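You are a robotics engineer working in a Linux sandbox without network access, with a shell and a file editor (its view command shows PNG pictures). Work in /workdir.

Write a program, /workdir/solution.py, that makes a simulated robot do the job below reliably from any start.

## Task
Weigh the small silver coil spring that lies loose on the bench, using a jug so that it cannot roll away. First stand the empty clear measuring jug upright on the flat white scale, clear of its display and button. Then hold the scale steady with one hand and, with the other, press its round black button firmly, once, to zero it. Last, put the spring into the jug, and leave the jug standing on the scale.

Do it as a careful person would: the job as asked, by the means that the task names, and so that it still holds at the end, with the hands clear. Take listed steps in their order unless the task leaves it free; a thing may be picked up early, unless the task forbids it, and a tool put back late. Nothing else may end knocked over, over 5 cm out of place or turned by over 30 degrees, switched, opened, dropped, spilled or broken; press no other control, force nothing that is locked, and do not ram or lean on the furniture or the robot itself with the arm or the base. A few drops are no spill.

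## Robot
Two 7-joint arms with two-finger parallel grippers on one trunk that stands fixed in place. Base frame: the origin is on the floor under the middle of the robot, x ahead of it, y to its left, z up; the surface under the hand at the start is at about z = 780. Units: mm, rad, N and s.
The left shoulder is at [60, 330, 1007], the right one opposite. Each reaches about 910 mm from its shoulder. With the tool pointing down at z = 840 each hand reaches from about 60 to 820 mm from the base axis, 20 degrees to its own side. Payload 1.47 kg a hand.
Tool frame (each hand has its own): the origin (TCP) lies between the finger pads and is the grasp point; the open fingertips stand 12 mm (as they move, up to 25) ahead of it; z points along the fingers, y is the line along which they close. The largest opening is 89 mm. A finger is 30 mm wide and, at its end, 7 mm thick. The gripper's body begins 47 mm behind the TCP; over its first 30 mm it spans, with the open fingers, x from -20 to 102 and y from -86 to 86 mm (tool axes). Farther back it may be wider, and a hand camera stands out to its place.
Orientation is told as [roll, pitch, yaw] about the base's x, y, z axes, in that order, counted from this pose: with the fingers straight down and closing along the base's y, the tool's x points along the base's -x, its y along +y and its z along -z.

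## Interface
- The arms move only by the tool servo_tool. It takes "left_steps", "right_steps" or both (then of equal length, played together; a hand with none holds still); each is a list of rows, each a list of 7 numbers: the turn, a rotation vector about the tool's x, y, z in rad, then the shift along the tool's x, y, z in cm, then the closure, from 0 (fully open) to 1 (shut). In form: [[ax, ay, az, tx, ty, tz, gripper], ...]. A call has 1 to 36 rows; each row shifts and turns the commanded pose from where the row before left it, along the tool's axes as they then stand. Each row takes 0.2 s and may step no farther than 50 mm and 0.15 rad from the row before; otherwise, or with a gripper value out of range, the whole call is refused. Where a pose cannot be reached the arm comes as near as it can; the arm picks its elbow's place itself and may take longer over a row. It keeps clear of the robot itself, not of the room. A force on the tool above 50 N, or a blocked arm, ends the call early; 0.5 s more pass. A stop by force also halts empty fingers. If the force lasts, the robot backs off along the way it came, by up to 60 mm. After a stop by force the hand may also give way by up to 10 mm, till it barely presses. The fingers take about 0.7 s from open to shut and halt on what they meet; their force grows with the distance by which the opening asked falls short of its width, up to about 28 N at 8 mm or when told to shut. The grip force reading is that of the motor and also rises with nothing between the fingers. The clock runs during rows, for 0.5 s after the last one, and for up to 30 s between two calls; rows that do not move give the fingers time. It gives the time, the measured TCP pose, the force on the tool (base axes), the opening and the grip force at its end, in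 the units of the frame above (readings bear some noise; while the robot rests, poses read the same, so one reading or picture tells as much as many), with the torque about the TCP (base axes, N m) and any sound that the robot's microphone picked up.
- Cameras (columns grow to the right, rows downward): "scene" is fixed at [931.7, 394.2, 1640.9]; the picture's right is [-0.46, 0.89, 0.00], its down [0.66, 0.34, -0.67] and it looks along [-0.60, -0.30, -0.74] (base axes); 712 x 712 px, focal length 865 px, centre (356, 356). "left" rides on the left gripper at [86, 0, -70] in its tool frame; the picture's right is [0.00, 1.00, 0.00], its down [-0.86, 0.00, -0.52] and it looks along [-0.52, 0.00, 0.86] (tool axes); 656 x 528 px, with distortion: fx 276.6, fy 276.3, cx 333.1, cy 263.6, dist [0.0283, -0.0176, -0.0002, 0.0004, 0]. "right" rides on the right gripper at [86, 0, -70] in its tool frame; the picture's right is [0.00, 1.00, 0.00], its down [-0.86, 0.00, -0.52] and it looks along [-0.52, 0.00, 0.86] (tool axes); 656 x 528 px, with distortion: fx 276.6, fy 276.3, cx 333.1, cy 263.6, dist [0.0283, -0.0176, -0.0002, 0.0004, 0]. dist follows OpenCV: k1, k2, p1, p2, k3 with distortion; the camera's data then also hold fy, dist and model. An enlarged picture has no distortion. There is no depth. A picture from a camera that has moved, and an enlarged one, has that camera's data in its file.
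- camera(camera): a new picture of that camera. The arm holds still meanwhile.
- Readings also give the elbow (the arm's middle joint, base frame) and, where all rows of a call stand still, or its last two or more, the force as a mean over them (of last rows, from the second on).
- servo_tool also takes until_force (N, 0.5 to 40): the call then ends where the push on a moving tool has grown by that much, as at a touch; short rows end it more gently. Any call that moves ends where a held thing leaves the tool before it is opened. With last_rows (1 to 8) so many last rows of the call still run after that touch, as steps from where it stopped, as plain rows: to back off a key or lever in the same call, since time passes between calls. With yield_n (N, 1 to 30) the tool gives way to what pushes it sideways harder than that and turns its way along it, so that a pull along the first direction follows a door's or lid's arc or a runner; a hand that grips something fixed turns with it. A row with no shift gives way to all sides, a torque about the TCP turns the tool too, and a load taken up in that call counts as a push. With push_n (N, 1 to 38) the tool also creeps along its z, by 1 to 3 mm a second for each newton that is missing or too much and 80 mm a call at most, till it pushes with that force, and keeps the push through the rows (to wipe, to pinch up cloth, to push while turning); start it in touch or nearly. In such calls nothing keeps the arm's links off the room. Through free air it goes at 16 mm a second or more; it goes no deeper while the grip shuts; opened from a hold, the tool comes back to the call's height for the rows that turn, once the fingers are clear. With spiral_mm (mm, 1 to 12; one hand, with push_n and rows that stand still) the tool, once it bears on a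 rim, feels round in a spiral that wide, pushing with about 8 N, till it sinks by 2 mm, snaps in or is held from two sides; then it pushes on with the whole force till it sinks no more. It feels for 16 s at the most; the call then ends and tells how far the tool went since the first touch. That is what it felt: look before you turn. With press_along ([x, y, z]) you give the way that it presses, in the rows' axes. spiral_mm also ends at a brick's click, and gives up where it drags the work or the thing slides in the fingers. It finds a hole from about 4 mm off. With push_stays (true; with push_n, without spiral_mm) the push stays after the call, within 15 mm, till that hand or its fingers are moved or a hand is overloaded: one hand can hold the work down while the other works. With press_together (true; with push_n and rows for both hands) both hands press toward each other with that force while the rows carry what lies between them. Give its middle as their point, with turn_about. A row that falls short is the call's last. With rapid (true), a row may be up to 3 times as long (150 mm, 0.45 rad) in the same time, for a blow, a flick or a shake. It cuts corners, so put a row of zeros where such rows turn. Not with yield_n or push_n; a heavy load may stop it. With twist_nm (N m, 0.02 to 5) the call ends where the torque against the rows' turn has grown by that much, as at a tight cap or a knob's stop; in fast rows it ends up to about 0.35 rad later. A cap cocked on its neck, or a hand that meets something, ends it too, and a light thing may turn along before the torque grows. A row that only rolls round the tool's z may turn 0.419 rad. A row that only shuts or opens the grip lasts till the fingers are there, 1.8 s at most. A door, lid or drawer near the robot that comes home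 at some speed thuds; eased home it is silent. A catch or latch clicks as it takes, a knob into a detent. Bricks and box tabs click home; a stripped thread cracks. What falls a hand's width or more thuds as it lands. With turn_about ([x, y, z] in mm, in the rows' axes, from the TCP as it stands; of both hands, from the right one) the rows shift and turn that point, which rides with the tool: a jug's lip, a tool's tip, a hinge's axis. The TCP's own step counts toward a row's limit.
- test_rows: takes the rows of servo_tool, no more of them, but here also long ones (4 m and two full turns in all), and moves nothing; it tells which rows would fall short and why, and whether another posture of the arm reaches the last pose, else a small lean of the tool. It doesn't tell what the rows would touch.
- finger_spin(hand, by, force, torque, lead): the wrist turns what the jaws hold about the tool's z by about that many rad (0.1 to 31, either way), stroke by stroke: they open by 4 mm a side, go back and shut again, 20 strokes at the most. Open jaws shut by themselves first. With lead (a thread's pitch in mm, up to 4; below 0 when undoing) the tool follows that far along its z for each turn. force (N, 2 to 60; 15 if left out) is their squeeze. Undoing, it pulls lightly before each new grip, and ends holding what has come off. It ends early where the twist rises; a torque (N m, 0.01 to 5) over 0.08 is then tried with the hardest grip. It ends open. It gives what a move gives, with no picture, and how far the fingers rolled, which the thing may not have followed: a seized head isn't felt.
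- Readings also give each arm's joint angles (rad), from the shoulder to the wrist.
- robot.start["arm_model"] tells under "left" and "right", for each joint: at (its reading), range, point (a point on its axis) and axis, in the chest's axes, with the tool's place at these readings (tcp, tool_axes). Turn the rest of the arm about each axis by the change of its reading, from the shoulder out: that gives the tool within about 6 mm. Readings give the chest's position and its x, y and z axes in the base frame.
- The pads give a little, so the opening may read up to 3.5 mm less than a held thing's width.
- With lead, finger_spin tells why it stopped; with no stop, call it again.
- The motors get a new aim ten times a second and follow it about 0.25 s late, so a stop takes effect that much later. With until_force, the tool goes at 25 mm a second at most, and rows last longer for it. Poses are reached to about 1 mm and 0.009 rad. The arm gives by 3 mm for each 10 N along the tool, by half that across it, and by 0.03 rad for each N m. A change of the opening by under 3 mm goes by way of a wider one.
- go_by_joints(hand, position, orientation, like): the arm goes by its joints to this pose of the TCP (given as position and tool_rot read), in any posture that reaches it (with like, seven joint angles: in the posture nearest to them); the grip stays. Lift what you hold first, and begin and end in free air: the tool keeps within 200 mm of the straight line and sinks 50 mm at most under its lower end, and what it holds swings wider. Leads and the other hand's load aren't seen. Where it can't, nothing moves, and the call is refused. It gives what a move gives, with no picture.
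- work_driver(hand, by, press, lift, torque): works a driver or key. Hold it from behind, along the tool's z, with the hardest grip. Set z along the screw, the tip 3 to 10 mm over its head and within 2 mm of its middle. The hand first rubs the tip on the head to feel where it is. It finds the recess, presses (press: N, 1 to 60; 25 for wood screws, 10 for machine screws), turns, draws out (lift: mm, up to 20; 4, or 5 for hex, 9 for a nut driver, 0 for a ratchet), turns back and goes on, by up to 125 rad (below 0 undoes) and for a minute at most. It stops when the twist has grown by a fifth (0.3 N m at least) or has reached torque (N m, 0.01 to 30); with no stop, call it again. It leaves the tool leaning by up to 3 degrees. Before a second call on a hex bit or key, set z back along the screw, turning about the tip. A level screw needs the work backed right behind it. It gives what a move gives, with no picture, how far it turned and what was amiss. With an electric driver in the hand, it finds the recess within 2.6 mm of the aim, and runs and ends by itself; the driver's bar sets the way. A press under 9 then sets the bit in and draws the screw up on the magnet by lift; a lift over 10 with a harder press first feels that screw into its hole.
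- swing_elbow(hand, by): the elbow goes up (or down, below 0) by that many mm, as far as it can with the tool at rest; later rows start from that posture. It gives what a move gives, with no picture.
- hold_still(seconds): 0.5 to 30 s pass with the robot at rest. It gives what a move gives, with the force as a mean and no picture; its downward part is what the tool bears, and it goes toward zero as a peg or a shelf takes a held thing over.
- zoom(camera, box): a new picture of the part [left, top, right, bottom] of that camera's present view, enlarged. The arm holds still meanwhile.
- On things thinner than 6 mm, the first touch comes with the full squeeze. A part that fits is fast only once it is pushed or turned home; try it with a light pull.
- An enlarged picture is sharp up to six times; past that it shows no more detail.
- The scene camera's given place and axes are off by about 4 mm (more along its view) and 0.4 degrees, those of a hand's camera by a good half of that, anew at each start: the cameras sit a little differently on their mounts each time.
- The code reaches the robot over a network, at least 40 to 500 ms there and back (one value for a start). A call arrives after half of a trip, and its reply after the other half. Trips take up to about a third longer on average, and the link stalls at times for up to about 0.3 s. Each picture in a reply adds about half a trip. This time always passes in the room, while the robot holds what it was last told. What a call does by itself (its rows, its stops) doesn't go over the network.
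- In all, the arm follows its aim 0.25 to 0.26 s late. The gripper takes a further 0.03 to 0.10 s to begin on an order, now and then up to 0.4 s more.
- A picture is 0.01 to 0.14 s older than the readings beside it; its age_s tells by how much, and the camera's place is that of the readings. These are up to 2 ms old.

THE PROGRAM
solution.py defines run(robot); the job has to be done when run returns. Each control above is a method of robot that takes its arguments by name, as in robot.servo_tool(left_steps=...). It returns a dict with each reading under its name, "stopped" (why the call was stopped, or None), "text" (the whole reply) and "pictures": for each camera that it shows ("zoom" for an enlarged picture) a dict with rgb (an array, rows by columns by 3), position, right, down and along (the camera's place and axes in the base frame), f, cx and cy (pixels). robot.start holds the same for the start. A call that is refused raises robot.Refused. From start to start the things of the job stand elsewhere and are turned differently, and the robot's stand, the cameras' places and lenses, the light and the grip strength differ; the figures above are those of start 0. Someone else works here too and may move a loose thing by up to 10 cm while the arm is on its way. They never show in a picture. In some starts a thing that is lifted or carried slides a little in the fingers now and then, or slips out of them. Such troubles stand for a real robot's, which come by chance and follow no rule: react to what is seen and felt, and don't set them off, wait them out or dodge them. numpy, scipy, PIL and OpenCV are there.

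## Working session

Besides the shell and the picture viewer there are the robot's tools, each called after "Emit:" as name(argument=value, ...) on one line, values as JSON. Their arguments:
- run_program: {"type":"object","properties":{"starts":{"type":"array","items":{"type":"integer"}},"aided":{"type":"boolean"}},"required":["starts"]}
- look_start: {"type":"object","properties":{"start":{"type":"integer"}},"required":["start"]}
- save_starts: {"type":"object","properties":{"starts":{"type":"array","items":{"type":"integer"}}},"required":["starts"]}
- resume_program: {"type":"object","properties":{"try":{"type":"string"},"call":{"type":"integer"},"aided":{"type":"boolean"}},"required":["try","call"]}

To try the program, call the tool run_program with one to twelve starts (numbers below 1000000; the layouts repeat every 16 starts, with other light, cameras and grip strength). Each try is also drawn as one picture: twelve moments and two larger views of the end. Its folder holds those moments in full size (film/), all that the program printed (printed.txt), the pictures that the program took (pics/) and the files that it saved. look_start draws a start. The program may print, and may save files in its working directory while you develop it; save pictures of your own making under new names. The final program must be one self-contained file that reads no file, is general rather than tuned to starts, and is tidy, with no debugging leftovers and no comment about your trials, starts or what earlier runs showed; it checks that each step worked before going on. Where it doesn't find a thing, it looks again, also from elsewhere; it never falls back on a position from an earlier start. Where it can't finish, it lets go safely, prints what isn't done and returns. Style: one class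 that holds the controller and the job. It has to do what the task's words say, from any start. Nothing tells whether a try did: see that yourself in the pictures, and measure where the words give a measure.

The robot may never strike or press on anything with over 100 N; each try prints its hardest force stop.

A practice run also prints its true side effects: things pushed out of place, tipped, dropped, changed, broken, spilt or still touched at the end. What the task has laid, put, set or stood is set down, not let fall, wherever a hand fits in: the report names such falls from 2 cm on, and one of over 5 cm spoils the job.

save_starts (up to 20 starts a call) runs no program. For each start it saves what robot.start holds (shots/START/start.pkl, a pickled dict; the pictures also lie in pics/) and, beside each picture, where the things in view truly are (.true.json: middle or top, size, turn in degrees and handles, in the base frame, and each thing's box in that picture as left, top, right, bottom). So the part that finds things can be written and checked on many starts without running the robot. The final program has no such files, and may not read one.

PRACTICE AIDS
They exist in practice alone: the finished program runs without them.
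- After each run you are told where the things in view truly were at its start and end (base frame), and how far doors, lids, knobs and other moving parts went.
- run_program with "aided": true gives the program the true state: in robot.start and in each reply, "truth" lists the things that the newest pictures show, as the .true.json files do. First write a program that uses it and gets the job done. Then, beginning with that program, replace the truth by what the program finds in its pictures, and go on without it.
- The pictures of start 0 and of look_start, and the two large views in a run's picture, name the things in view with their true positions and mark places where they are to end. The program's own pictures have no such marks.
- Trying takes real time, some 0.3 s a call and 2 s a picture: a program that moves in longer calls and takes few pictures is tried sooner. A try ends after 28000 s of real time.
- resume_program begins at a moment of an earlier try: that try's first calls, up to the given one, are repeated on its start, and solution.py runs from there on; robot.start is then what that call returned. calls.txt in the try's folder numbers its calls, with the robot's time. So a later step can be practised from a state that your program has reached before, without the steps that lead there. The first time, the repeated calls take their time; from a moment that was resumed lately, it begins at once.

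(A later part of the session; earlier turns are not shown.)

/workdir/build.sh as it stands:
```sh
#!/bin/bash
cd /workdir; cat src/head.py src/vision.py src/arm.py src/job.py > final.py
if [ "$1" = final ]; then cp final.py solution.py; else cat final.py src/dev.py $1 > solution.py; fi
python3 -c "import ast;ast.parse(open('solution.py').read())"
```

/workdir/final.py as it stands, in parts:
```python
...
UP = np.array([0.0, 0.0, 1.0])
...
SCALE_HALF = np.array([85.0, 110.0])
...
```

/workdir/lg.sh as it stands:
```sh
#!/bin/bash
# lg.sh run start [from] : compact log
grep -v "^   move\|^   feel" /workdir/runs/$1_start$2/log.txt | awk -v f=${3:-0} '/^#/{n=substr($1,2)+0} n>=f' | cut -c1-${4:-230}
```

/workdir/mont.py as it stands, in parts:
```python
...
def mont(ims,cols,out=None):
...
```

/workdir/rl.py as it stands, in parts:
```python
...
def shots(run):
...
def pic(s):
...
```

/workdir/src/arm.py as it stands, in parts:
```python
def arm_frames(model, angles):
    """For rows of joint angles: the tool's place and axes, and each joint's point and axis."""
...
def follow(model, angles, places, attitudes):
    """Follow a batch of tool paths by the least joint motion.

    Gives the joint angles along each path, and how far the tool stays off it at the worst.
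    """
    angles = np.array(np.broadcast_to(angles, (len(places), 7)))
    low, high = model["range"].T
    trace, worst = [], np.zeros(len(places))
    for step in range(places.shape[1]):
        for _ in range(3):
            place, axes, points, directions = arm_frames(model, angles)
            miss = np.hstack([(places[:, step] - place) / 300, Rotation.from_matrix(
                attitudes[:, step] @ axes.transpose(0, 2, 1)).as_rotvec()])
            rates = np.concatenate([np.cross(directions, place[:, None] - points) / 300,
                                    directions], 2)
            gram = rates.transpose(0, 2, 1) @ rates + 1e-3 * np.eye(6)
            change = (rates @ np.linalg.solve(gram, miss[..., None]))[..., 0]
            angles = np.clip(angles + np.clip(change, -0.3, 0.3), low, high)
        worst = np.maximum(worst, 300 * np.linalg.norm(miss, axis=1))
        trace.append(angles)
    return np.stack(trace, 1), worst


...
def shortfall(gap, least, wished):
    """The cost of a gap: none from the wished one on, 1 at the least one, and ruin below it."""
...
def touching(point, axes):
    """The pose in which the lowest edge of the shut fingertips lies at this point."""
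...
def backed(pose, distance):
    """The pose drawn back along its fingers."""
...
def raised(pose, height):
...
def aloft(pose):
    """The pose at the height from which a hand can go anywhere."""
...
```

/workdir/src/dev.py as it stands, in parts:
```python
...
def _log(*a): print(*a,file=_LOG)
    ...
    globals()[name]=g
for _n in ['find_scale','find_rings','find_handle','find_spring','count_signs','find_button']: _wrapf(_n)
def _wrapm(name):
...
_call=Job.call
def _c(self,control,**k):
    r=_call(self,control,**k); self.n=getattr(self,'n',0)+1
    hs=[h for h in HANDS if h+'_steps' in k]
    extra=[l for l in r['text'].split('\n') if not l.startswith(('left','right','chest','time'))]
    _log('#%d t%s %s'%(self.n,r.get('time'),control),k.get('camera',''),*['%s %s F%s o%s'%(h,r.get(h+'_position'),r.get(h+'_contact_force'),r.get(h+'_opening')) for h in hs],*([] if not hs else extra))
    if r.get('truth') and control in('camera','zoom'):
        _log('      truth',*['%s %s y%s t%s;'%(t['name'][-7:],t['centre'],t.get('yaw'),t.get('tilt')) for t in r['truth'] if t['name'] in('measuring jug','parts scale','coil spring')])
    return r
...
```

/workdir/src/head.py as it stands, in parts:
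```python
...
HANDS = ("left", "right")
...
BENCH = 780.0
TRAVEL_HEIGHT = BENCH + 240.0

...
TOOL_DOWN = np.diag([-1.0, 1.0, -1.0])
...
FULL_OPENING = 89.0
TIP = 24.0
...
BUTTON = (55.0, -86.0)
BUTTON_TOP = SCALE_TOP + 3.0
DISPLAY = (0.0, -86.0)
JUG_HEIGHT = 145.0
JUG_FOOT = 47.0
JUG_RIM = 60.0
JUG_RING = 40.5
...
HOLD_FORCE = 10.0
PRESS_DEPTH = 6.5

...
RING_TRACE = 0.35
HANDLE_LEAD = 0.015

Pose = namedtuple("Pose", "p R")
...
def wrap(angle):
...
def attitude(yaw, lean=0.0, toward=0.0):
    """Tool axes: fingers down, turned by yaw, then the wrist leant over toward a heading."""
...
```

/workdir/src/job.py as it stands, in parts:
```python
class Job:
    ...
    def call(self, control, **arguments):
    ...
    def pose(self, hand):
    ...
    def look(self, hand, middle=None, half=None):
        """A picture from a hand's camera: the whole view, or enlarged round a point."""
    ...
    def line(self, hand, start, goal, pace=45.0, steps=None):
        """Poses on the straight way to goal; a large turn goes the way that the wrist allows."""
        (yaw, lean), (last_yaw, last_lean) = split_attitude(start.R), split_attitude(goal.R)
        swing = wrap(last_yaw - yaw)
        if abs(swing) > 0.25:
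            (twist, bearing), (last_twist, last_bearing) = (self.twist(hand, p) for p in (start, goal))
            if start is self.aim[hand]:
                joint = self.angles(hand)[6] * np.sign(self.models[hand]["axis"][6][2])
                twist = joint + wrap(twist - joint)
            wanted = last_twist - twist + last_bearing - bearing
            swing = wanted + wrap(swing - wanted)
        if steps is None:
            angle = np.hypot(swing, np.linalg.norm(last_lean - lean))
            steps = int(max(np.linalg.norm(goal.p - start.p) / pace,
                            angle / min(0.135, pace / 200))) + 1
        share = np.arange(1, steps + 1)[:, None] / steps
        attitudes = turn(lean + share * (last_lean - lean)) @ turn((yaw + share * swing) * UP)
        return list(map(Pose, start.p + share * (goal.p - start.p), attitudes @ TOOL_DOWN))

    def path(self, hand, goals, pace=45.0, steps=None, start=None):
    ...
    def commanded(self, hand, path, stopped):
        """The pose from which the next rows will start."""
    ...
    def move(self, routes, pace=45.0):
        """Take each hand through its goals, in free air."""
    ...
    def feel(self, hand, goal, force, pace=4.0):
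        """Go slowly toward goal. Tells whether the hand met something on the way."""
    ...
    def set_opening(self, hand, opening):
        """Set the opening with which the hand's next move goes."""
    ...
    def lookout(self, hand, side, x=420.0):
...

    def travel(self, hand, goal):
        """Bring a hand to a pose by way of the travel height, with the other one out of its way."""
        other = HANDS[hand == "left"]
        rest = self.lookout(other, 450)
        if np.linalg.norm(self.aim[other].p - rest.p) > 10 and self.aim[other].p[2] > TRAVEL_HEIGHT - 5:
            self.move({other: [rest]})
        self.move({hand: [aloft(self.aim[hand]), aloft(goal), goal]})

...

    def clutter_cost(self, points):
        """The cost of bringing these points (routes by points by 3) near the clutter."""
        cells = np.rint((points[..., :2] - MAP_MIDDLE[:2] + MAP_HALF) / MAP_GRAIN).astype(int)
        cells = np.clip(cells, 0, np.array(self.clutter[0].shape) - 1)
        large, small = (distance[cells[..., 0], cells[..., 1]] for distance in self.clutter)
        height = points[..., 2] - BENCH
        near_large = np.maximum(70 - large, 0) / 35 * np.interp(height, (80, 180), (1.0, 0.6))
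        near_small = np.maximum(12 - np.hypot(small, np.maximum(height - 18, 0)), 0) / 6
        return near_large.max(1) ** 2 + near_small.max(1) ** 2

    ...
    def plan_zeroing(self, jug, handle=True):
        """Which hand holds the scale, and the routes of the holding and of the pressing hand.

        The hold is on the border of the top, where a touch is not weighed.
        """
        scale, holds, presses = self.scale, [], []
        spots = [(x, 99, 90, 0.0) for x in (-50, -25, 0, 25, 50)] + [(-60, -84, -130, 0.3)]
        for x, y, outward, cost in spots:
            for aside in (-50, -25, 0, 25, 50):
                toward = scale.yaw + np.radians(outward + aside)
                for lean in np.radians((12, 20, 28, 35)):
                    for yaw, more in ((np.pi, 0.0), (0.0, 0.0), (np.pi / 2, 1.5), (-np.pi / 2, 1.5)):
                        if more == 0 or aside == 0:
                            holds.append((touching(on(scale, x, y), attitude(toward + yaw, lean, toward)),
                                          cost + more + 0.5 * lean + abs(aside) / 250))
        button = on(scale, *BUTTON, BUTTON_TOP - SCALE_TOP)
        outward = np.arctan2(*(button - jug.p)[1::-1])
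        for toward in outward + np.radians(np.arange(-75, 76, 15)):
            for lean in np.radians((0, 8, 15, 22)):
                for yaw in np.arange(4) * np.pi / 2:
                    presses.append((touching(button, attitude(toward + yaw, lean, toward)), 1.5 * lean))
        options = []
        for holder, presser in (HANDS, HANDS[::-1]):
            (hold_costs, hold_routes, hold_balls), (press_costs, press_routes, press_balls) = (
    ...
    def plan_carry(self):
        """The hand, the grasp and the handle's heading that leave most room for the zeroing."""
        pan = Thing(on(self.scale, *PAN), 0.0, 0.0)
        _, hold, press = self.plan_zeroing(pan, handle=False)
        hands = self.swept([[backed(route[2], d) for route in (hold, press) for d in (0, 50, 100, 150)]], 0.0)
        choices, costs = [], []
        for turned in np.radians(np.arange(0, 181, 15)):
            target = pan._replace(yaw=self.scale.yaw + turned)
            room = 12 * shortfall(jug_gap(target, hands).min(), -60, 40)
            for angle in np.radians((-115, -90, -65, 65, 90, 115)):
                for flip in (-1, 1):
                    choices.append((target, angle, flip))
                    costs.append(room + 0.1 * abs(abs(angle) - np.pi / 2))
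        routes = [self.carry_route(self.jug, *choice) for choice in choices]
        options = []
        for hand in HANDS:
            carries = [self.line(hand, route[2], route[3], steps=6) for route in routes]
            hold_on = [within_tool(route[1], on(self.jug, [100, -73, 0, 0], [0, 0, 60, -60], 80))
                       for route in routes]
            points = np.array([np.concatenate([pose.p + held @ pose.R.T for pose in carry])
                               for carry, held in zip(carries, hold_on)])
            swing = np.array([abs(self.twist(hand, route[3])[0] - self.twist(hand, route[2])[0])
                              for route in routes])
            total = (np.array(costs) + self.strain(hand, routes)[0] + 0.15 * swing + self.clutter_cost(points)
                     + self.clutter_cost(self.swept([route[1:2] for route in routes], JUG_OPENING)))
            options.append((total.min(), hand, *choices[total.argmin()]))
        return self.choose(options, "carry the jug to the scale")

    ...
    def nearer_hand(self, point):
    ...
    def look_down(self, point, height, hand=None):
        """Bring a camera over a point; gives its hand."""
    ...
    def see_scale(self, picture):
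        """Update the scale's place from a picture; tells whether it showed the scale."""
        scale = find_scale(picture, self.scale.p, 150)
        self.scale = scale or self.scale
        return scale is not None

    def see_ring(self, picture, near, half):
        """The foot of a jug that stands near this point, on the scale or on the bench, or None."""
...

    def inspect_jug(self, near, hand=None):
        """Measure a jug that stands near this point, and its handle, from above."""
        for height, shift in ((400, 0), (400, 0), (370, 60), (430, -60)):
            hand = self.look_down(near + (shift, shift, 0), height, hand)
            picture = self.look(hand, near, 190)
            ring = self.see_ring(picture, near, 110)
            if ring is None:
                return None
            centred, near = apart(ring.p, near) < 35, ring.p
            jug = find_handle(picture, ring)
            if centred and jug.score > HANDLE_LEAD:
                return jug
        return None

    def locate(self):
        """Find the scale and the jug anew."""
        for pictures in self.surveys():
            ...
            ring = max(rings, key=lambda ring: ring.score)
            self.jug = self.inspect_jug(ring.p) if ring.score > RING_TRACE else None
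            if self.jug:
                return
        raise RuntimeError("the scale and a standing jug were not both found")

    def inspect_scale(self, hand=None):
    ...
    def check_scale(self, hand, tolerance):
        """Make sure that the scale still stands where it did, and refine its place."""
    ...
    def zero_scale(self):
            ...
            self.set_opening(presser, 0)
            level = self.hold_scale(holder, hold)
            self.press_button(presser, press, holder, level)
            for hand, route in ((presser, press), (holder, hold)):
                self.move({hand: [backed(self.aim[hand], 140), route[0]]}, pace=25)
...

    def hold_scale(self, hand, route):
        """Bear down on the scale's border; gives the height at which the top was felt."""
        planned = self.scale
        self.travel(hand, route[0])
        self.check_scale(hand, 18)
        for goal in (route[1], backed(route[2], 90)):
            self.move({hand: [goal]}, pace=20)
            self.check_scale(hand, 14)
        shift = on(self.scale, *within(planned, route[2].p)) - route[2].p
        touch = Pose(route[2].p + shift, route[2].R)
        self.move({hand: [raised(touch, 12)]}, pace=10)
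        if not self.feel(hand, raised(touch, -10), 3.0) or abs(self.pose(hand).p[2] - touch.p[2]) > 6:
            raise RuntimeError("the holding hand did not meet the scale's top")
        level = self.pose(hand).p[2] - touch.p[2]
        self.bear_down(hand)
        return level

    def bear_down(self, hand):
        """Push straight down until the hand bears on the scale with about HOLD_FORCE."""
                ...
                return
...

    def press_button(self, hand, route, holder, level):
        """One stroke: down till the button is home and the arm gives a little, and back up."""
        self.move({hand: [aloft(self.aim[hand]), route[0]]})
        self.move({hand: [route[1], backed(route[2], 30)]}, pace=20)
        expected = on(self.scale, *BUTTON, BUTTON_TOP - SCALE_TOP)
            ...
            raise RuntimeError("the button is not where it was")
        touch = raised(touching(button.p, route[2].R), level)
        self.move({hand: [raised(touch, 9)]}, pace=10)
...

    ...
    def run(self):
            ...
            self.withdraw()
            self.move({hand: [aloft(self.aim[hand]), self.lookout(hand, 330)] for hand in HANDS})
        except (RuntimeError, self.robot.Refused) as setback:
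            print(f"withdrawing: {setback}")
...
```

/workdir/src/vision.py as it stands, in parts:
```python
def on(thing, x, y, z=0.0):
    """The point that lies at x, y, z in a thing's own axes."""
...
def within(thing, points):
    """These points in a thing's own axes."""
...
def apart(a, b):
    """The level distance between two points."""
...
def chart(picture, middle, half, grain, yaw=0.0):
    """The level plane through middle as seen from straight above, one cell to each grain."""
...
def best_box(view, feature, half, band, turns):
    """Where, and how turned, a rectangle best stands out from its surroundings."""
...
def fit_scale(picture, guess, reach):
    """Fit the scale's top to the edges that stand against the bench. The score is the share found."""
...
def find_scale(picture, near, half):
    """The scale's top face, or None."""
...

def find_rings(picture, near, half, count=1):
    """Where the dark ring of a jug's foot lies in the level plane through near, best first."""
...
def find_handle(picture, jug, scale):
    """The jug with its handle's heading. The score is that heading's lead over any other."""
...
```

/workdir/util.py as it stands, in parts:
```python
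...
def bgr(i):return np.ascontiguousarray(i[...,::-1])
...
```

```bash
cd /workdir && cp -r src src_v1 && python3 - <<'E'
s=open('src/job.py').read()
def sub(a,b,new):
    global s
    i=s.index(a);j=s.index(b,i)
    s=s[:i]+new+s[j:]
def rep(a,b):
    global s
    assert a in s,a
    s=s.replace(a,b)
rep('''            if start is self.aim[hand]:
                joint = self.angles(hand)[6] * np.sign(self.models[hand]["axis"][6][2])
                twist = joint + wrap(twist - joint)
''','')
sub("    def travel(self","    def clutter_cost(",'''    def swing(self, hand, goal):
        """Rise to the travel height and go to a pose up there, ending with the elbow up."""
        if self.aim[hand].p[2] < TRAVEL_HEIGHT - 5:
            self.move({hand: [aloft(self.aim[hand])]})
        angles = self.postures(hand, [[goal]])[0][0, -1]
        if abs(angles - self.angles(hand)).max() > 0.3:
            turns = Rotation.from_matrix(goal.R @ TOOL_DOWN).as_euler("xyz")
            try:
                stopped = self.call("go_by_joints", hand=hand, position=goal.p.tolist(),
                                    orientation=turns.tolist(), like=angles.tolist())["stopped"]
            except self.robot.Refused:
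                stopped = None
            self.aim[hand] = self.commanded(hand, [goal], stopped)
            if stopped:
                raise RuntimeError("a move was cut short: " + stopped)
        self.move({hand: [goal]})

    def travel(self, hand, goal):
        """Bring a hand to a pose from above, with the other one out of its way."""
        other = HANDS[hand == "left"]
        rest = self.lookout(other, 450)
        if np.linalg.norm(self.aim[other].p - rest.p) > 10:
            self.swing(other, rest)
        self.swing(hand, aloft(goal))
        if goal.p[2] < TRAVEL_HEIGHT:
            self.move({hand: [goal]})

    def spread(self, side, x=420.0):
        """Bring both hands to their lookouts, first the one that is farther across."""
        across = self.aim["left"].p[1] + self.aim["right"].p[1]
        for hand in HANDS if across < 0 else HANDS[::-1]:
            self.set_opening(hand, FULL_OPENING)
            self.swing(hand, self.lookout(hand, side, x))

    # Planning

    def postures(self, hand, routes):
        """Joint angles along routes of equally many goals, each begun with the elbow up.

        Also gives how far the tool would stay off each route.
        """
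        model, seeds = self.models[hand], []
        for route in routes:
            twist, bearing = self.twist(hand, route[0])
            seeds.append([bearing * np.sign(model["axis"][0][2]), 0.3, 0.0, 1.4, 0.0, np.pi - 1.7,
                          np.clip(twist, -3, 3) * np.sign(model["axis"][6][2])])
        starts = map(Pose, *arm_frames(model, np.array(seeds))[:2])
        paths = [self.path(hand, route, steps=7, start=start) for route, start in zip(routes, starts)]
        places, attitudes = (np.array([[pose[k] for pose in path] for path in paths]) for k in (0, 1))
        trace, miss = follow(model, seeds, places, attitudes)
        return trace[:, 6:], miss[:, 6:].max(1)

    def strain(self, hand, routes):
        """How hard each route is on the arm, and the joint angles at its goals."""
        trace, miss = self.postures(hand, routes)
        low, high = self.models[hand]["range"].T
        cost = (shortfall(np.minimum(trace - low, high - trace).min((1, 2)), 0.06, 0.4)
                + shortfall(-miss, -6, -1) + np.maximum(1 - trace[..., 5].min(1) / 0.3, 0)
                + 0.02 * abs(np.diff(trace, axis=1)).sum((1, 2))
                + 0.02 * abs(trace[:, 0] - self.angles(hand)).sum(1))
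        return cost, trace[:, ::7]

''')
sub("        The hold is on the border","        button = on(scale, *BUTTON, BUTTON_TOP",'''        The holding fingertips lie across the top's edge, where a push is not weighed.
        """
        scale, holds, presses = self.scale, [], []
        for x, y, outward in HOLDS:
            for aside in np.radians((-36, -18, 0, 18, 36)):
                toward = scale.yaw + outward + aside
                for lean in np.radians((14, 21, 28, 35)):
                    for yaw in (0, np.pi):
                        axes = attitude(toward + yaw, lean, toward)
                        holds.append((Pose(on(scale, x, y) - TIP * axes[:, 2], axes),
                                      0.5 * lean + 0.3 * abs(aside) + 0.3 * (y < 0)))
''')
rep('''            for hand in HANDS:
                self.set_opening(hand, FULL_OPENING)
            self.move({hand: [aloft(self.aim[hand]), self.lookout(hand, side, x)] for hand in HANDS})
''','''            self.spread(side, x)
''')
rep('''        scale = find_scale(picture, self.scale.p, 150)
''','''        scale = find_scale(picture, self.scale.p, 150) or track_scale(picture, self.scale)
''')
sub("    def inspect_jug(","    def locate(self)",'''    def see_handle(self, picture, ring):
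        """The jug on this ring with its handle's heading; one that was known counts for more."""
        jug = find_handle(picture, ring, self.scale)
        known = self.jug and apart(self.jug.p, ring.p) < 20 and abs(wrap(self.jug.yaw - jug.yaw)) < 0.3
        return jug._replace(score=jug.score + HANDLE_LEAD) if known else jug

    def inspect_jug(self, near):
        """Measure a jug that stands near this point, and its handle, from above."""
        hand, seen = self.nearer_hand(near), []
        for height, shift in ((400, 0), (440, 0), (360, 25), (400, -25)):
            self.look_down(near + (shift, shift, 0), height, hand)
            picture = self.look(hand, near, 190)
            ring = self.see_ring(picture, near, 110)
            if ring is None:
                return None
            if apart(ring.p, near) < 35:
                seen.append(self.see_handle(picture, ring))
                if seen[-1].score > HANDLE_LEAD:
                    break
            near = ring.p
        return max(seen, key=lambda jug: jug.score, default=None)

''')
rep('''            self.jug = self.inspect_jug(ring.p) if ring.score > RING_TRACE else None
            if self.jug:
                return
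''','''            jug = self.inspect_jug(ring.p) if ring.score > RING_TRACE else None
            if jug:
                self.jug = jug
                return
''')
rep("        jug = find_handle(picture, ring)\n        self.jug = jug if","        jug = self.see_handle(picture, ring)\n        self.jug = jug if")
rep('''            level = self.hold_scale(holder, hold)
            self.press_button(presser, press, holder, level)
''','''            self.hold_scale(holder, hold)
            self.press_button(presser, press, holder)
''')
sub("    def hold_scale(","    def bear_down(",'''    def hold_scale(self, hand, route):
        """Set the fingertips on the scale's edge and bear down on it."""
        planned = self.scale
        self.travel(hand, route[0])
        self.check_scale(hand, 18)
        for goal in (route[1], backed(route[2], 90)):
            self.move({hand: [goal]}, pace=20)
            self.check_scale(hand, 14)
        touch = Pose(on(self.scale, *within(planned, route[2].p)), route[2].R)
        self.move({hand: [raised(backed(touch, 10), 10)]}, pace=12)
        self.move({hand: [raised(touch, 16)]})
        met = self.feel(hand, raised(touch, -8), 3.0)
        if not met or self.pose(hand).p[2] > touch.p[2] + 11:
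            raise RuntimeError("the holding hand did not meet the scale's edge")
        self.bear_down(hand)

''')
rep("def press_button(self, hand, route, holder, level):","def press_button(self, hand, route, holder):")
rep("        self.move({hand: [aloft(self.aim[hand]), route[0]]})\n","        self.swing(hand, route[0])\n")
rep("touch = raised(touching(button.p, route[2].R), level)","touch = touching(button.p, route[2].R)")
rep("            self.move({hand: [aloft(self.aim[hand]), self.lookout(hand, 330)] for hand in HANDS})\n","            self.spread(330)\n")
rep('''        self.move({hand: [raised(backed(touch, 10), 10)]}, pace=12)
        self.move({hand: [raised(touch, 16)]})
''','''        self.move({hand: [raised(touch, 17)]}, pace=12)
''')
open('src/job.py','w').write(s)

s=open('src/arm.py').read()
rep("Gives the joint angles along each path, and how far the tool stays off it at the worst.","Gives the joint angles along each path, and how far the tool stays off it at each step.")
rep("trace, worst = [], np.zeros(len(places))","trace, misses = [], []")
rep("worst = np.maximum(worst, 300 * np.linalg.norm(miss, axis=1))","misses.append(300 * np.linalg.norm(miss, axis=1))")
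rep("return np.stack(trace, 1), worst","return np.stack(trace, 1), np.stack(misses, 1)")
open('src/arm.py','w').write(s)

s=open('src/head.py').read()
rep("TRAVEL_HEIGHT = BENCH + 240.0","TRAVEL_HEIGHT = BENCH + 245.0")
rep("HANDLE_LEAD = 0.015","HANDLE_LEAD = 0.03")
rep("DISPLAY = (0.0, -86.0)\n","""DISPLAY = (0.0, -86.0)
HOLDS = [(x, 110.0, np.pi / 2) for x in (-50.0, -25.0, 0.0, 25.0, 50.0)] + [
    (-85.0, -85.0, np.pi), (-55.0, -110.0, -np.pi / 2)]
""")
rep("PRESS_DEPTH = 6.5","PRESS_DEPTH = 6.0")
open('src/head.py','w').write(s)

s=open('src/vision.py').read()
rep('''def find_rings(''','''def track_scale(picture, scale):
    """The scale, if enough of its edges show where they were last seen, or None."""
    for reach in (10, 6):
        scale = fit_scale(picture, scale, reach)
    return scale if scale.score > 0.55 else None


def find_rings(''')
open('src/vision.py','w').write(s)
s=open('src/dev.py').read()
rep("'find_scale',","'find_scale','track_scale',")
rep(",'find_button']","]")
rep("    hs=[h for h in HANDS if h+'_steps' in k]","    hs=[h for h in HANDS if h+'_steps' in k or k.get('hand')==h]")
rep("*([] if not hs else extra))","*([] if not hs else extra),*([np.array(r[hs[0]+'_joint angles']),np.array(k['like'])] if 'like' in k else []))")
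rep("    r=_call(self,control,**k); self.n","    try: r=_call(self,control,**k)\n    except Exception as e:\n        self.n=getattr(self,'n',0)+1; _log('#%d t- REFUSED'%self.n,control,str(e)[:300]); raise\n    self.n")
open('src/dev.py','w').write(s)
E
./build.sh
```

```text
(no output)
```

Emit:
run_program(starts=[1,2], aided=true)

```text
start 1: the program ran to its end; ended at 234 s after 156 calls; force stops 0; side effects: none; picture: runs/015_start1/film.png
truly, at the start (base frame, mm): measuring jug middle [432.0, 341.0, 852.0], turned 17.0 degrees; parts scale pan top [506.0, 68.0, 798.0], turned -161.0 degrees; parts scale middle [500.0, 85.0, 789.0], turned -161.0 degrees; parts scale tare button middle [420.0, 149.0, 799.0], slid to -0.0 (shut 0.0, open 2.0); coil spring middle [595.0, -290.0, 791.0], turned -144.0 degrees
truly, at the end (base frame, mm): measuring jug middle [522.0, 74.0, 870.0], turned 3.0 degrees; parts scale pan top [506.0, 68.0, 798.0], turned -161.0 degrees; parts scale middle [500.0, 85.0, 789.0], turned -161.0 degrees; parts scale tare button middle [420.0, 149.0, 799.0], slid to -0.0 (shut 0.0, open 2.0); coil spring middle [595.0, -290.0, 791.0], turned -144.0 degrees; thread tape spool middle [500.0, -225.0, 787.0], turned -90.0 degrees
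truly, parts that move: parts scale tare button slides from 0 (shut) to 2 (open) mm: -0 at the start, -0 to -0 on the way, -0 at the end; inner red case latch turns from 0 (shut) to 110 (open) degrees: 0 at the start, 0 to 0 on the way, 0 at the end; carton end flap turns from -70 (shut) to 40 (open) degrees: -0.1 at the start, -0.1 to -0.1 on the way, -0.1 at the end; carton bottom flap turns from -100 (shut) to 30 (open) degrees: 0.1 at the start, 0.1 to 0.1 on the way, 0.1 at the end; carton top flap turns from -60 (shut) to 65 (open) degrees: 0 at the start, 0 to 0 on the way, 0 at the end
place_jug: a finger met the jug's rim
place_jug: the jug is no longer where it was
place_jug: the jug is no longer where it was
place_jug: the jug is no longer where it was
place_jug: the jug is no longer where it was
place_jug: the jug is no longer where it was
place_jug: the jug is no longer where it was
place_jug: the scale is out of sight
Not done: the jug is not on the scale; the scale is not zeroed; the spring is not in the jug

start 2: the program ran to its end; ended at 158 s after 92 calls; force stops 0; side effects: none; picture: runs/015_start2/film.png
truly, at the start (base frame, mm): measuring jug middle [600.0, 339.0, 852.0], turned 106.0 degrees; parts scale pan top [505.0, 74.0, 798.0], turned 52.0 degrees; parts scale middle [519.0, 63.0, 789.0], turned 52.0 degrees; parts scale tare button middle [621.0, 53.0, 799.0], slid to -0.0 (shut 0.0, open 2.0); coil spring middle [635.0, -329.0, 791.0], turned 164.0 degrees
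truly, at the end (base frame, mm): measuring jug middle [514.0, 84.0, 870.0], turned 66.0 degrees; parts scale pan top [505.0, 74.0, 798.0], turned 52.0 degrees; parts scale middle [519.0, 63.0, 789.0], turned 52.0 degrees; parts scale tare button middle [621.0, 53.0, 799.0], slid to -0.0 (shut 0.0, open 2.0); coil spring middle [509.0, 68.0, 813.0], turned -179.0 degrees; thread tape spool middle [550.0, -245.0, 787.0], turned -90.0 degrees
truly, parts that move: parts scale tare button slides from 0 (shut) to 2 (open) mm: -0 at the start, -0 to -0 on the way, -0 at the end; inner red case latch turns from 0 (shut) to 110 (open) degrees: 0 at the start, 0 to 0 on the way, 0 at the end; outer red case latch turns from 0 (shut) to 110 (open) degrees: 0 at the start, 0 to 0 on the way, 0 at the end; red case lid turns from 0 (shut) to 100 (open) degrees: -0 at the start, -0 to -0 on the way, -0 at the end; bit case latch turns from 0 (shut) to 100 (open) degrees: -0 at the start, -0 to -0 on the way, -0 at the end; bit case lid turns from 0 (shut) to 100 (open) degrees: -0 at the start, -0 to -0 on the way, -0 at the end
Done.
```

```bash
cd /workdir; ./lg.sh 015 1 0 | head -62 | cut -c1-210 | sed 's/; s scale.*//'; grep -h "REFUSED" runs/015*/log.txt; grep -h go_by runs/015_start2/log.txt | cut -c1-200
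```

```text
#1 t3.8 go_by_joints  right [382.4, -260.5, 1155.5] F[0.0, -0.3, -0.4] o89.0 [ 0.3  -0.9   0.01  2.4  -0.17  1.12  0.34] [ 0.32 -0.9  -0.    2.4  -0.18  1.12  0.36]
#2 t4.8 servo_tool  right [382.5, -260.2, 1155.7] F[-0.1, 0.5, 0.2] o89.0
#3 t8.6 go_by_joints  left [382.1, 259.9, 1155.4] F[0.2, 0.4, 0.1] o88.6 [ 0.29 -0.9   0.01  2.4  -0.16  1.12  0.34] [ 0.32 -0.9  -0.    2.4  -0.18  1.12  0.36]
#4 t9.6 servo_tool  left [382.2, 259.8, 1155.6] F[0.4, 0.0, 0.8] o88.6
#5 tNone camera left
      truth ing jug [432.0, 341.0, 852.0] y17.0 t0
#6 tNone camera right
      truth ing jug [432.0, 341.0, 852.0] y17.0 t0
      find_scale T([502.   88.1 798. ] -161 s1.00)
      find_scale T([499.2  89.9 798. ] -161 s1.00)
      find_rings [T([421. 337. 781.] 0 s0.92)]
      find_rings [T([271. 148. 799.] 0 s0.34)]
      find_rings [T([417. 343. 781.] 0 s0.32)]
      find_rings [T([ 269. -172.  799.] 0 s0.32)]
#7 t16.9 go_by_joints  right [382.6, -450.0, 1155.3] F[-0.7, -0.1, -0.1] o89.0 [-0.53 -0.82  0.01  2.36  0.3   1.14 -0.59] [-0.52 -0.82  0.    2.36  0.29  1.14 -0.58]
#8 t17.9 servo_tool  right [382.7, -450.0, 1155.5] F[-1.3, 0.2, -0.4] o89.0
#9 t19.1 go_by_joints  left [363.1, 337.6, 1075.4] F[-0.4, 0.4, -0.2] o88.6 [-0.04 -1.09  0.    2.72  0.02  0.97 -0.04] [-0.04 -1.09  0.    2.72  0.02  0.97 -0.04]
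#10 t20.1 servo_tool  left [363.5, 337.1, 1075.5] F[0.5, 0.4, 0.1] o88.6
#11 tNone zoom left
      truth ing jug [432.0, 341.0, 852.0] y17.0 t0
      find_rings [T([276. 231. 799.] 0 s0.40)]
      find_rings [T([420. 337. 781.] 0 s0.85)]
      find_handle T([420. 337. 780.] 18 s0.06)
   costs hold the scale and press its button [0.9  1.68]
   plan_zeroing [T([507.8  71.1 798. ] 0 s0.00)] -> [right [P([ 510.  -91. 1025.] y109 l21@-71) P([510. -91. 960.] y109 l21@-71) P([493. -40. 820.] y109 l21@-71)] [P([ 394.  179. 1025.] y-133 l15@-223) P([394. 
   costs carry the jug to the scale [0.48 0.62]
   plan_carry [] -> [left T([507.8  71.1 798. ] 4 s0.00) -1.57 -1] 1.3s
#12 t23.5 go_by_joints  left [437.8, 283.9, 1025.1] F[-0.7, -0.2, 0.5] o88.6 [ 0.15 -0.3   0.01  2.17 -0.08  1.31  0.51] [ 0.17 -0.3  -0.    2.17 -0.08  1.31  0.51]
#13 t24.9 servo_tool  left [437.3, 283.7, 1025.1] F[-1.4, -0.1, -0.1] o42.1
#14 t26.0 servo_tool  left [437.9, 283.6, 979.8] F[-0.5, -0.6, -0.6] o42.1
#15 tNone zoom left
      truth ing jug [432.0, 341.0, 852.0] y17.0 t0
      find_rings [T([420. 337. 781.] 0 s0.63)]
#16 t27.4 servo_tool  left [438.0, 283.9, 956.2] F[-0.6, -0.3, 0.7] o42.1
#17 t28.9 servo_tool  left [437.5, 283.5, 944.3] F[-0.3, -0.3, 1.0] o42.1 stopped in row 5 (left hand): the force on the tool changed by as much as was asked; the commanded pose now lies on the row's line, as f
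!! place_jug RuntimeError("a finger met the jug's rim")
#18 t30.9 servo_tool  left [438.9, 276.6, 1025.4] F[0.0, 0.0, 0.5] o42.1
#19 t32.4 go_by_joints  left [382.1, 260.0, 1155.6] F[0.5, -0.1, -0.2] o42.1 [ 0.3  -0.9   0.01  2.4  -0.17  1.12  0.34] [ 0.32 -0.9  -0.    2.4  -0.18  1.12  0.36]
#20 t33.8 servo_tool  left [382.3, 260.0, 1155.8] F[0.4, 0.0, 0.0] o88.8
#21 t35.6 go_by_joints  right [382.8, -259.6, 1155.6] F[0.5, -0.9, 0.7] o89.0 [ 0.31 -0.89  0.01  2.4  -0.17  1.12  0.34] [ 0.32 -0.9  -0.    2.4  -0.18  1.12  0.36]
#22 t36.6 servo_tool  right [383.0, -260.0, 1155.5] F[0.3, 0.1, 0.3] o89.0
#23 tNone camera left
      truth ing jug [464.0, 253.0, 852.0] y18.0 t0
#24 tNone camera right
      truth ing jug [464.0, 253.0, 852.0] y18.0 t0
      find_scale T([501.9  88.2 798. ] -161 s1.00)
      find_scale T([499.3  89.9 798. ] -161 s1.00)
      find_rings [T([453. 249. 781.] 0 s0.90)]
      find_rings [T([270. 146. 799.] 0 s0.32)]
      find_rings [T([449. 254. 781.] 0 s0.86)]
      find_rings [T([451. 234. 799.] 0 s0.34)]
#25 t42.5 go_by_joints  right [382.7, -450.8, 1156.0] F[-0.3, -0.3, -0.4] o89.0 [-0.53 -0.82  0.01  2.36  0.3   1.14 -0.58] [-0.52 -0.82  0.    2.36  0.29  1.14 -0.58]
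#26 t43.5 servo_tool  right [382.6, -450.3, 1155.8] F[0.2, 0.1, 0.5] o89.0
#27 t44.7 servo_tool  left [395.8, 248.6, 1075.4] F[-1.2, 0.2, 0.5] o88.8
#28 tNone zoom left
      truth ing jug [464.0, 253.0, 852.0] y18.0 t0
      find_rings [T([299. 171. 799.] 0 s0.35)]
      find_rings [T([453. 249. 781.] 0 s0.74)]
      find_handle T([453. 249. 780.] 18 s0.05)
   costs hold the scale and press its button [0.89 1.68]
   plan_zeroing [T([507.7  71.1 798. ] 0 s0.00)] -> [right [P([ 510.  -91. 1025.] y109 l21@-71) P([510. -91. 960.] y109 l21@-71) P([493. -40. 820.] y109 l21@-71)] [P([ 394.  179. 1025.] y-133 l15@-223) P([394. 
   costs carry the jug to the scale [0.43 0.51]
#1 t4.0 go_by_joints  right [382.3, -260.2, 1155.5] F[0.5, -0.1, -0.9] o88.5 [ 0.3  -0.9   0.01  2.41 -0.17  1.11  0.34] [ 0.32 -0.9  -0.    2.4  -0.18  1.12  0.36]
#3 t9.2 go_by_joints  left [382.5, 260.5, 1155.3] F[0.4, 0.5, 0.3] o88.7 [ 0.3  -0.9   0.01  2.4  -0.17  1.12  0.34] [ 0.32 -0.9  -0.    2.4  -0.18  1.12  0.36]
#7 t17.9 go_by_joints  right [382.5, -450.6, 1155.7] F[-0.3, 0.3, 0.5] o88.5 [-0.53 -0.82  0.01  2.36  0.3   1.14 -0.59] [-0.52 -0.82  0.    2.36  0.29  1.14 -0.58]
#9 t20.5 go_by_joints  left [549.9, 325.1, 1075.1] F[0.3, 0.2, 0.3] o88.7 [ 0.02 -0.34 -0.01  2.29 -0.01  0.66  0.01] [ 0.01 -0.35 -0.    2.29 -0.01  0.65  0.02]
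#12 t25.6 go_by_joints  left [552.0, 310.4, 1024.8] F[-0.8, 0.1, -0.5] o88.7 [ 0.08 -0.02 -0.03  1.92 -0.04  1.16 -1.24] [ 0.06 -0.02 -0.    1.92 -0.03  1.16 -1.25]
#28 t50.7 go_by_joints  left [448.8, 71.6, 1075.6] F[0.5, -0.8, 0.8] o88.9 [ 0.7  -0.35  0.02  2.25 -0.45  0.87  0.95] [ 0.74 -0.35 -0.02  2.25 -0.47  0.88  0.96]
#31 t55.9 go_by_joints  left [430.8, 222.8, 1024.7] F[0.2, -0.5, 0.6] o88.9 [ 0.13 -0.51  0.01  2.44  0.33  0.99  2.15] [ 0.14 -0.51  0.01  2.44  0.33  0.99  2.15]
#45 t74.6 go_by_joints  right [643.4, -4.5, 1025.4] F[0.3, 0.0, 0.2] o88.5 [0.31 0.78 0.13 0.81 0.29 1.54 0.04] [0.32 0.77 0.11 0.83 0.31 1.54 0.03]
#53 t94.7 go_by_joints  left [382.5, 450.2, 1155.0] F[0.1, -0.4, -0.4] o0.0 [-0.53 -0.82  0.01  2.36  0.29  1.14 -0.58] [-0.52 -0.82  0.    2.36  0.29  1.14 -0.58]
#55 t97.8 go_by_joints  right [547.3, -5.4, 1055.8] F[-1.1, 0.8, -0.1] o0.1 [ 0.69  0.06 -0.    1.89 -0.46  0.82  0.94] [ 0.76  0.05 -0.07  1.89 -0.46  0.81  0.94]
#59 t102.9 go_by_joints  right [382.9, -259.3, 1155.5] F[0.6, -1.5, -0.9] o88.9 [ 0.31 -0.9   0.01  2.4  -0.17  1.11  0.35] [ 0.32 -0.9  -0.    2.4  -0.18  1.12  0.36]
#61 t106.0 go_by_joints  left [382.7, 259.7, 1155.3] F[0.3, 0.8, -0.1] o0.0 [ 0.3  -0.89  0.01  2.4  -0.17  1.12  0.35] [ 0.32 -0.9  -0.    2.4  -0.18  1.12  0.36]
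#66 t111.1 go_by_joints  left [382.3, 450.5, 1155.9] F[0.1, -0.3, 0.1] o88.8 [-0.53 -0.82  0.01  2.36  0.3   1.14 -0.58] [-0.52 -0.82  0.    2.36  0.29  1.14 -0.58]
#68 t116.8 go_by_joints  right [624.3, -325.5, 1024.4] F[-0.1, -0.5, 0.0] o88.9 [ 0.04  0.3  -0.03  1.49  0.01  1.35 -2.86] [ 0.01  0.3  -0.    1.49 -0.    1.35 -2.86]
#78 t133.6 go_by_joints  right [509.2, 68.8, 1024.7] F[0.2, 0.4, -0.4] o22.2 [ 0.69  0.45  0.05  1.27 -0.02  1.42 -2.4 ] [ 0.73  0.45  0.    1.28 -0.    1.42 -2.41]
#85 t148.5 go_by_joints  right [448.6, 74.5, 1075.5] F[1.0, 0.1, 0.5] o31.9 [ 1.01  0.02 -0.06  1.85 -0.53  1.    1.19] [ 1.03  0.02 -0.07  1.85 -0.52  1.    1.18]
#89 t153.6 go_by_joints  right [382.1, -330.4, 1155.1] F[1.1, 0.1, -0.3] o88.1 [ 0.   -0.94 -0.    2.43  0.    1.1   0.  ] [ 0.   -0.94  0.    2.43 -0.    1.11  0.  ]
#91 t156.3 go_by_joints  left [382.6, 329.5, 1155.8] F[-0.6, -0.4, 0.0] o88.8 [ 0.   -0.94  0.    2.43  0.    1.1  -0.  ] [ 0.   -0.94 -0.    2.43  0.    1.11  0.  ]
```

```bash
cd /workdir && ./lg.sh 015 1 28 | grep -v "costs\|plan_zer" | sed -n 5,26p | cut -c1-170 | sed 's/; s scale.*//'; python3 - <<'E'
exec(open('rl.py').read())
import cv2
S=shots('runs/015_start1');ims=[]
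for s in S:
    if s['n'] in(15,) or (s['n']>28 and s['n']<42 and 'zoom' in s['file']): ims.append(cv2.imread(s['file']));print(s['n'],s['lines'])
for s in S[-2:]: ims.append(cv2.imread(s['file']));print(s['n'],s['lines'])
mont(ims,3,'m.png')
E
```

```text
      find_handle T([453. 249. 780.] 18 s0.05)
   plan_carry [] -> [left T([507.7  71.1 798. ] 4 s0.00) -1.57 -1] 1.3s
#29 t48.0 go_by_joints  left [470.4, 195.6, 1024.9] F[0.3, -0.1, 0.0] o88.8 [ 0.34 -0.11  0.02  1.99 -0.07  1.32  0.69] [ 0.36 -0.11 -0.01  1.99 -0.07  1.32  0.69]
#30 t49.4 servo_tool  left [469.8, 195.9, 1024.6] F[0.1, 0.6, 0.1] o42.8
#31 t50.5 servo_tool  left [470.4, 196.3, 980.0] F[0.3, -0.6, -0.3] o42.8
#32 tNone zoom left
      truth ing jug [464.0, 253.0, 852.0] y18.0 t0
      find_rings [T([452. 248. 781.] 0 s0.36)]
#33 t51.9 servo_tool  left [469.5, 194.7, 957.6] F[0.2, -0.2, -0.3] o42.8
#34 t54.7 servo_tool  left [469.6, 194.7, 905.1] F[-0.1, -0.4, -0.4] o42.8
#35 tNone zoom left
      truth ing jug [464.0, 253.0, 852.0] y18.0 t0
      find_rings [T([452. 246. 781.] 0 s0.35)]
!! place_jug RuntimeError('the jug is no longer where it was')
#36 t57.0 servo_tool  left [471.6, 185.3, 1024.9] F[-0.9, 0.3, -0.6] o42.8
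#37 t58.7 go_by_joints  left [382.0, 260.3, 1155.3] F[0.3, -0.8, 0.4] o42.8 [ 0.3  -0.9   0.01  2.41 -0.17  1.12  0.35] [ 0.32 -0.9  -0.    2.4  -0.18  1.12  0.36]
#38 t60.1 servo_tool  left [382.3, 260.1, 1155.3] F[0.5, 0.4, -0.4] o88.6
#39 t62.0 go_by_joints  right [382.8, -260.0, 1155.8] F[-0.4, 0.5, 0.0] o89.0 [ 0.3  -0.9   0.01  2.4  -0.17  1.11  0.35] [ 0.32 -0.9  -0.    2.4  -0.18  1.12  0.36]
#40 t62.9 servo_tool  right [382.8, -259.9, 1155.8] F[0.1, -0.1, -0.4] o89.0
#41 tNone camera left
      truth ing jug [464.0, 253.0, 852.0] y18.0 t0
#42 tNone camera right
15 ['find_rings [T([420. 337. 781.] 0 s0.63)]']
32 ['find_rings [T([452. 248. 781.] 0 s0.36)]']
35 ['find_rings [T([452. 246. 781.] 0 s0.35)]']
147 ['find_scale None', 'track_scale None']
148 ['find_scale None', 'track_scale None']
```

View /workdir/m.png

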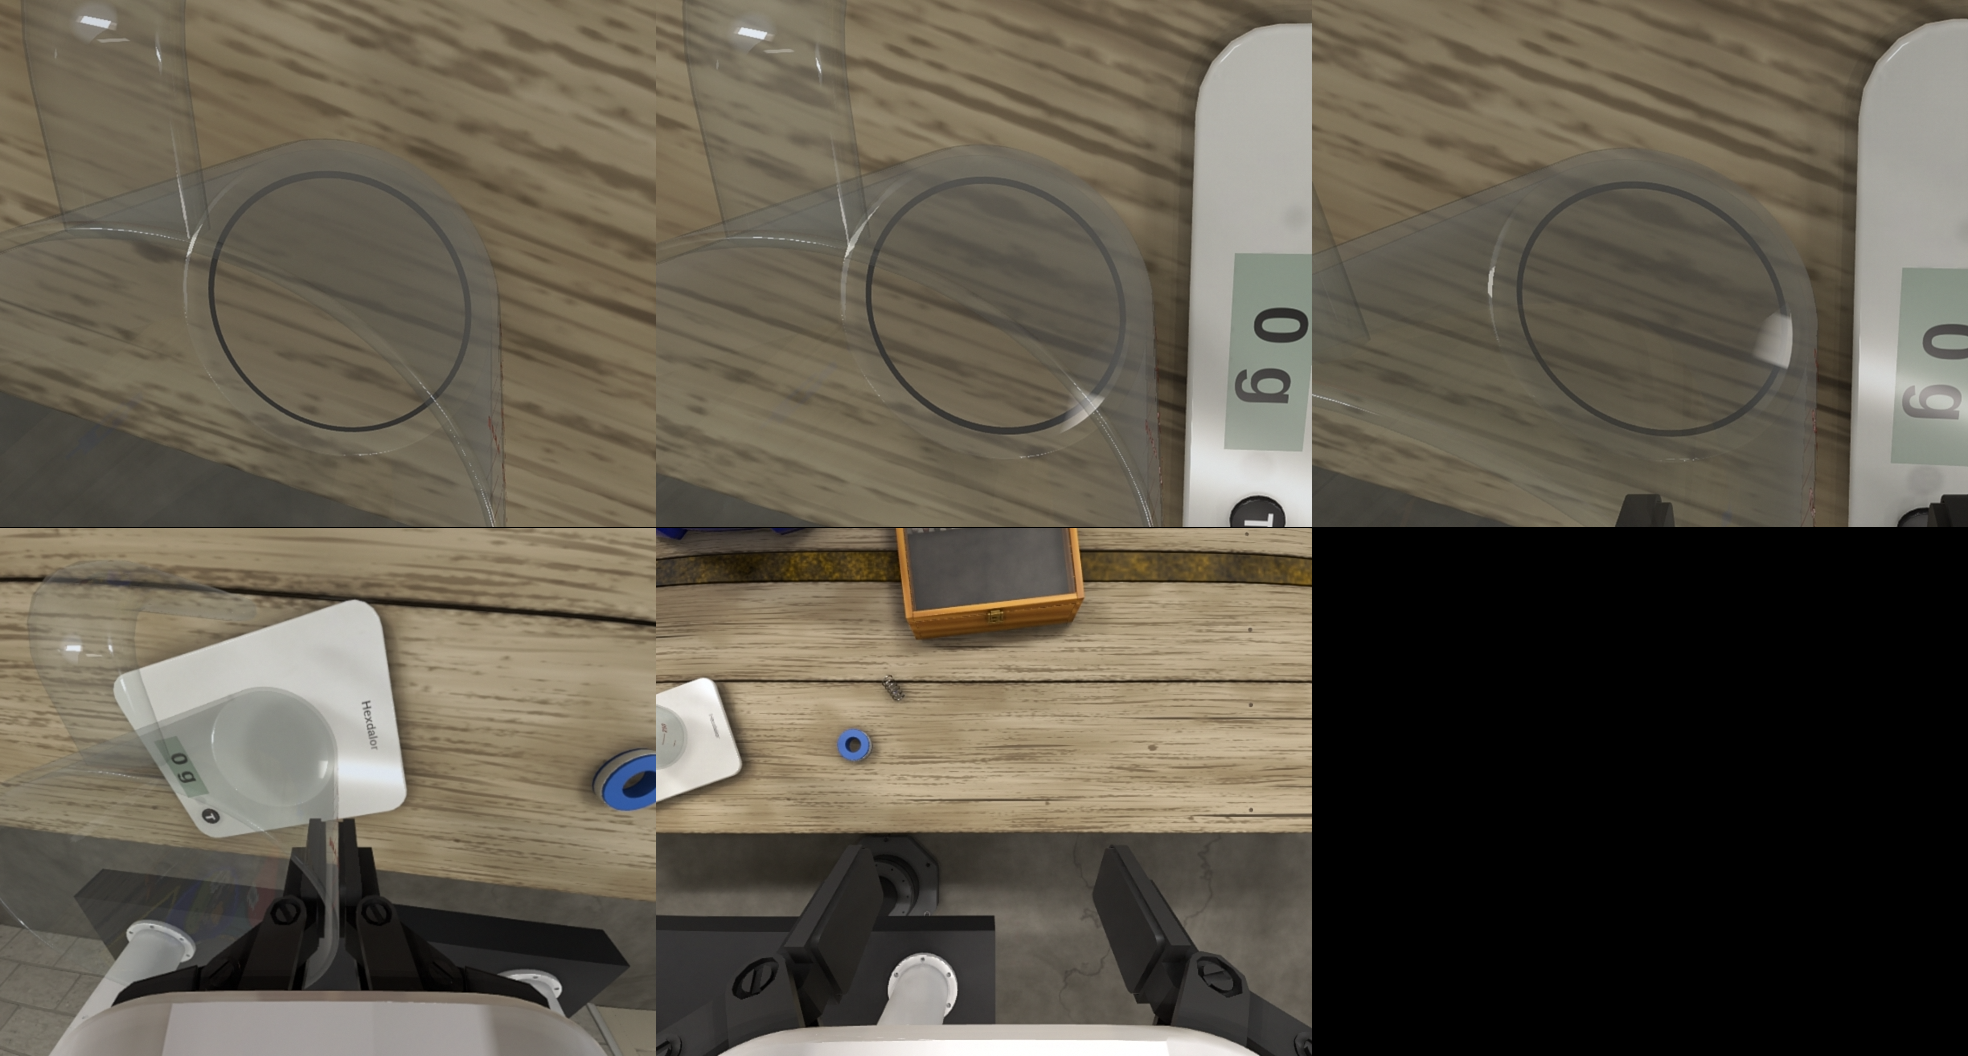

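```bash
cd /workdir && cat > t7.py <<'E'
exec(open('rl.py').read())
S={s['n']:s for s in shots('runs/015_start1')}
for n in (15,28,32,35):
    s=S[n];p=pic(s);j=s['T']['jug']
    print(n,[ '%d:%.2f'%(z,find_rings(p,np.array([*j.p[:2],z]),15)[0].score) for z in range(773,796,2)])
s=S[147];p=pic(s);sc=s['T']['scale']
view = chart(p, sc.p, 150, 4.0)
rgb = view.rgb.min(-1)
white = np.clip(rgb / np.percentile(rgb[view.seen], 98), 0.4, 0.8);white[~view.seen]=.55
b=best_box(view, white.astype(np.float32), SCALE_HALF, 16, 45);print(b,sc)
for r in (14,6,6): print(fit_scale(p,sc,r))
ims=[bgr(chart(p,sc.p,150,.7,sc.yaw).rgb.astype(np.uint8))]
ims.append(bgr(chart(pic(S[35]),S[35]['T']['jug'].p+UP,60,.28).rgb.astype(np.uint8)))
mont(ims,2,'m.png')
E
python3 t7.py
```

```text
15 ['773:0.97', '775:0.95', '777:0.94', '779:0.85', '781:0.61', '783:0.33', '785:0.29', '787:0.28', '789:0.29', '791:0.33', '793:0.33', '795:0.30']
28 ['773:1.00', '775:0.97', '777:0.93', '779:0.86', '781:0.79', '783:0.64', '785:0.45', '787:0.33', '789:0.30', '791:0.30', '793:0.29', '795:0.29']
32 ['773:0.92', '775:0.84', '777:0.82', '779:0.68', '781:0.37', '783:0.29', '785:0.30', '787:0.35', '789:0.35', '791:0.34', '793:0.32', '795:0.30']
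35 ['773:0.88', '775:0.83', '777:0.75', '779:0.48', '781:0.34', '783:0.32', '785:0.33', '787:0.33', '789:0.36', '791:0.33', '793:0.29', '795:0.31']
Thing(p=array([500.,  85., 798.]), yaw=np.float64(0.3490658503988659), score=0.24315769970417023) Thing(p=array([500.,  85., 798.]), yaw=np.float64(-2.8099800957108707), score=0.0)
Thing(p=array([500.5,  84. , 798. ]), yaw=np.float64(-2.818567369694112), score=np.float64(0.078125))
Thing(p=array([500.6,  84. , 798. ]), yaw=np.float64(-2.8183041239362185), score=np.float64(0.078125))
Thing(p=array([500.6,  84. , 798. ]), yaw=np.float64(-2.8183041239362185), score=np.float64(0.078125))
```

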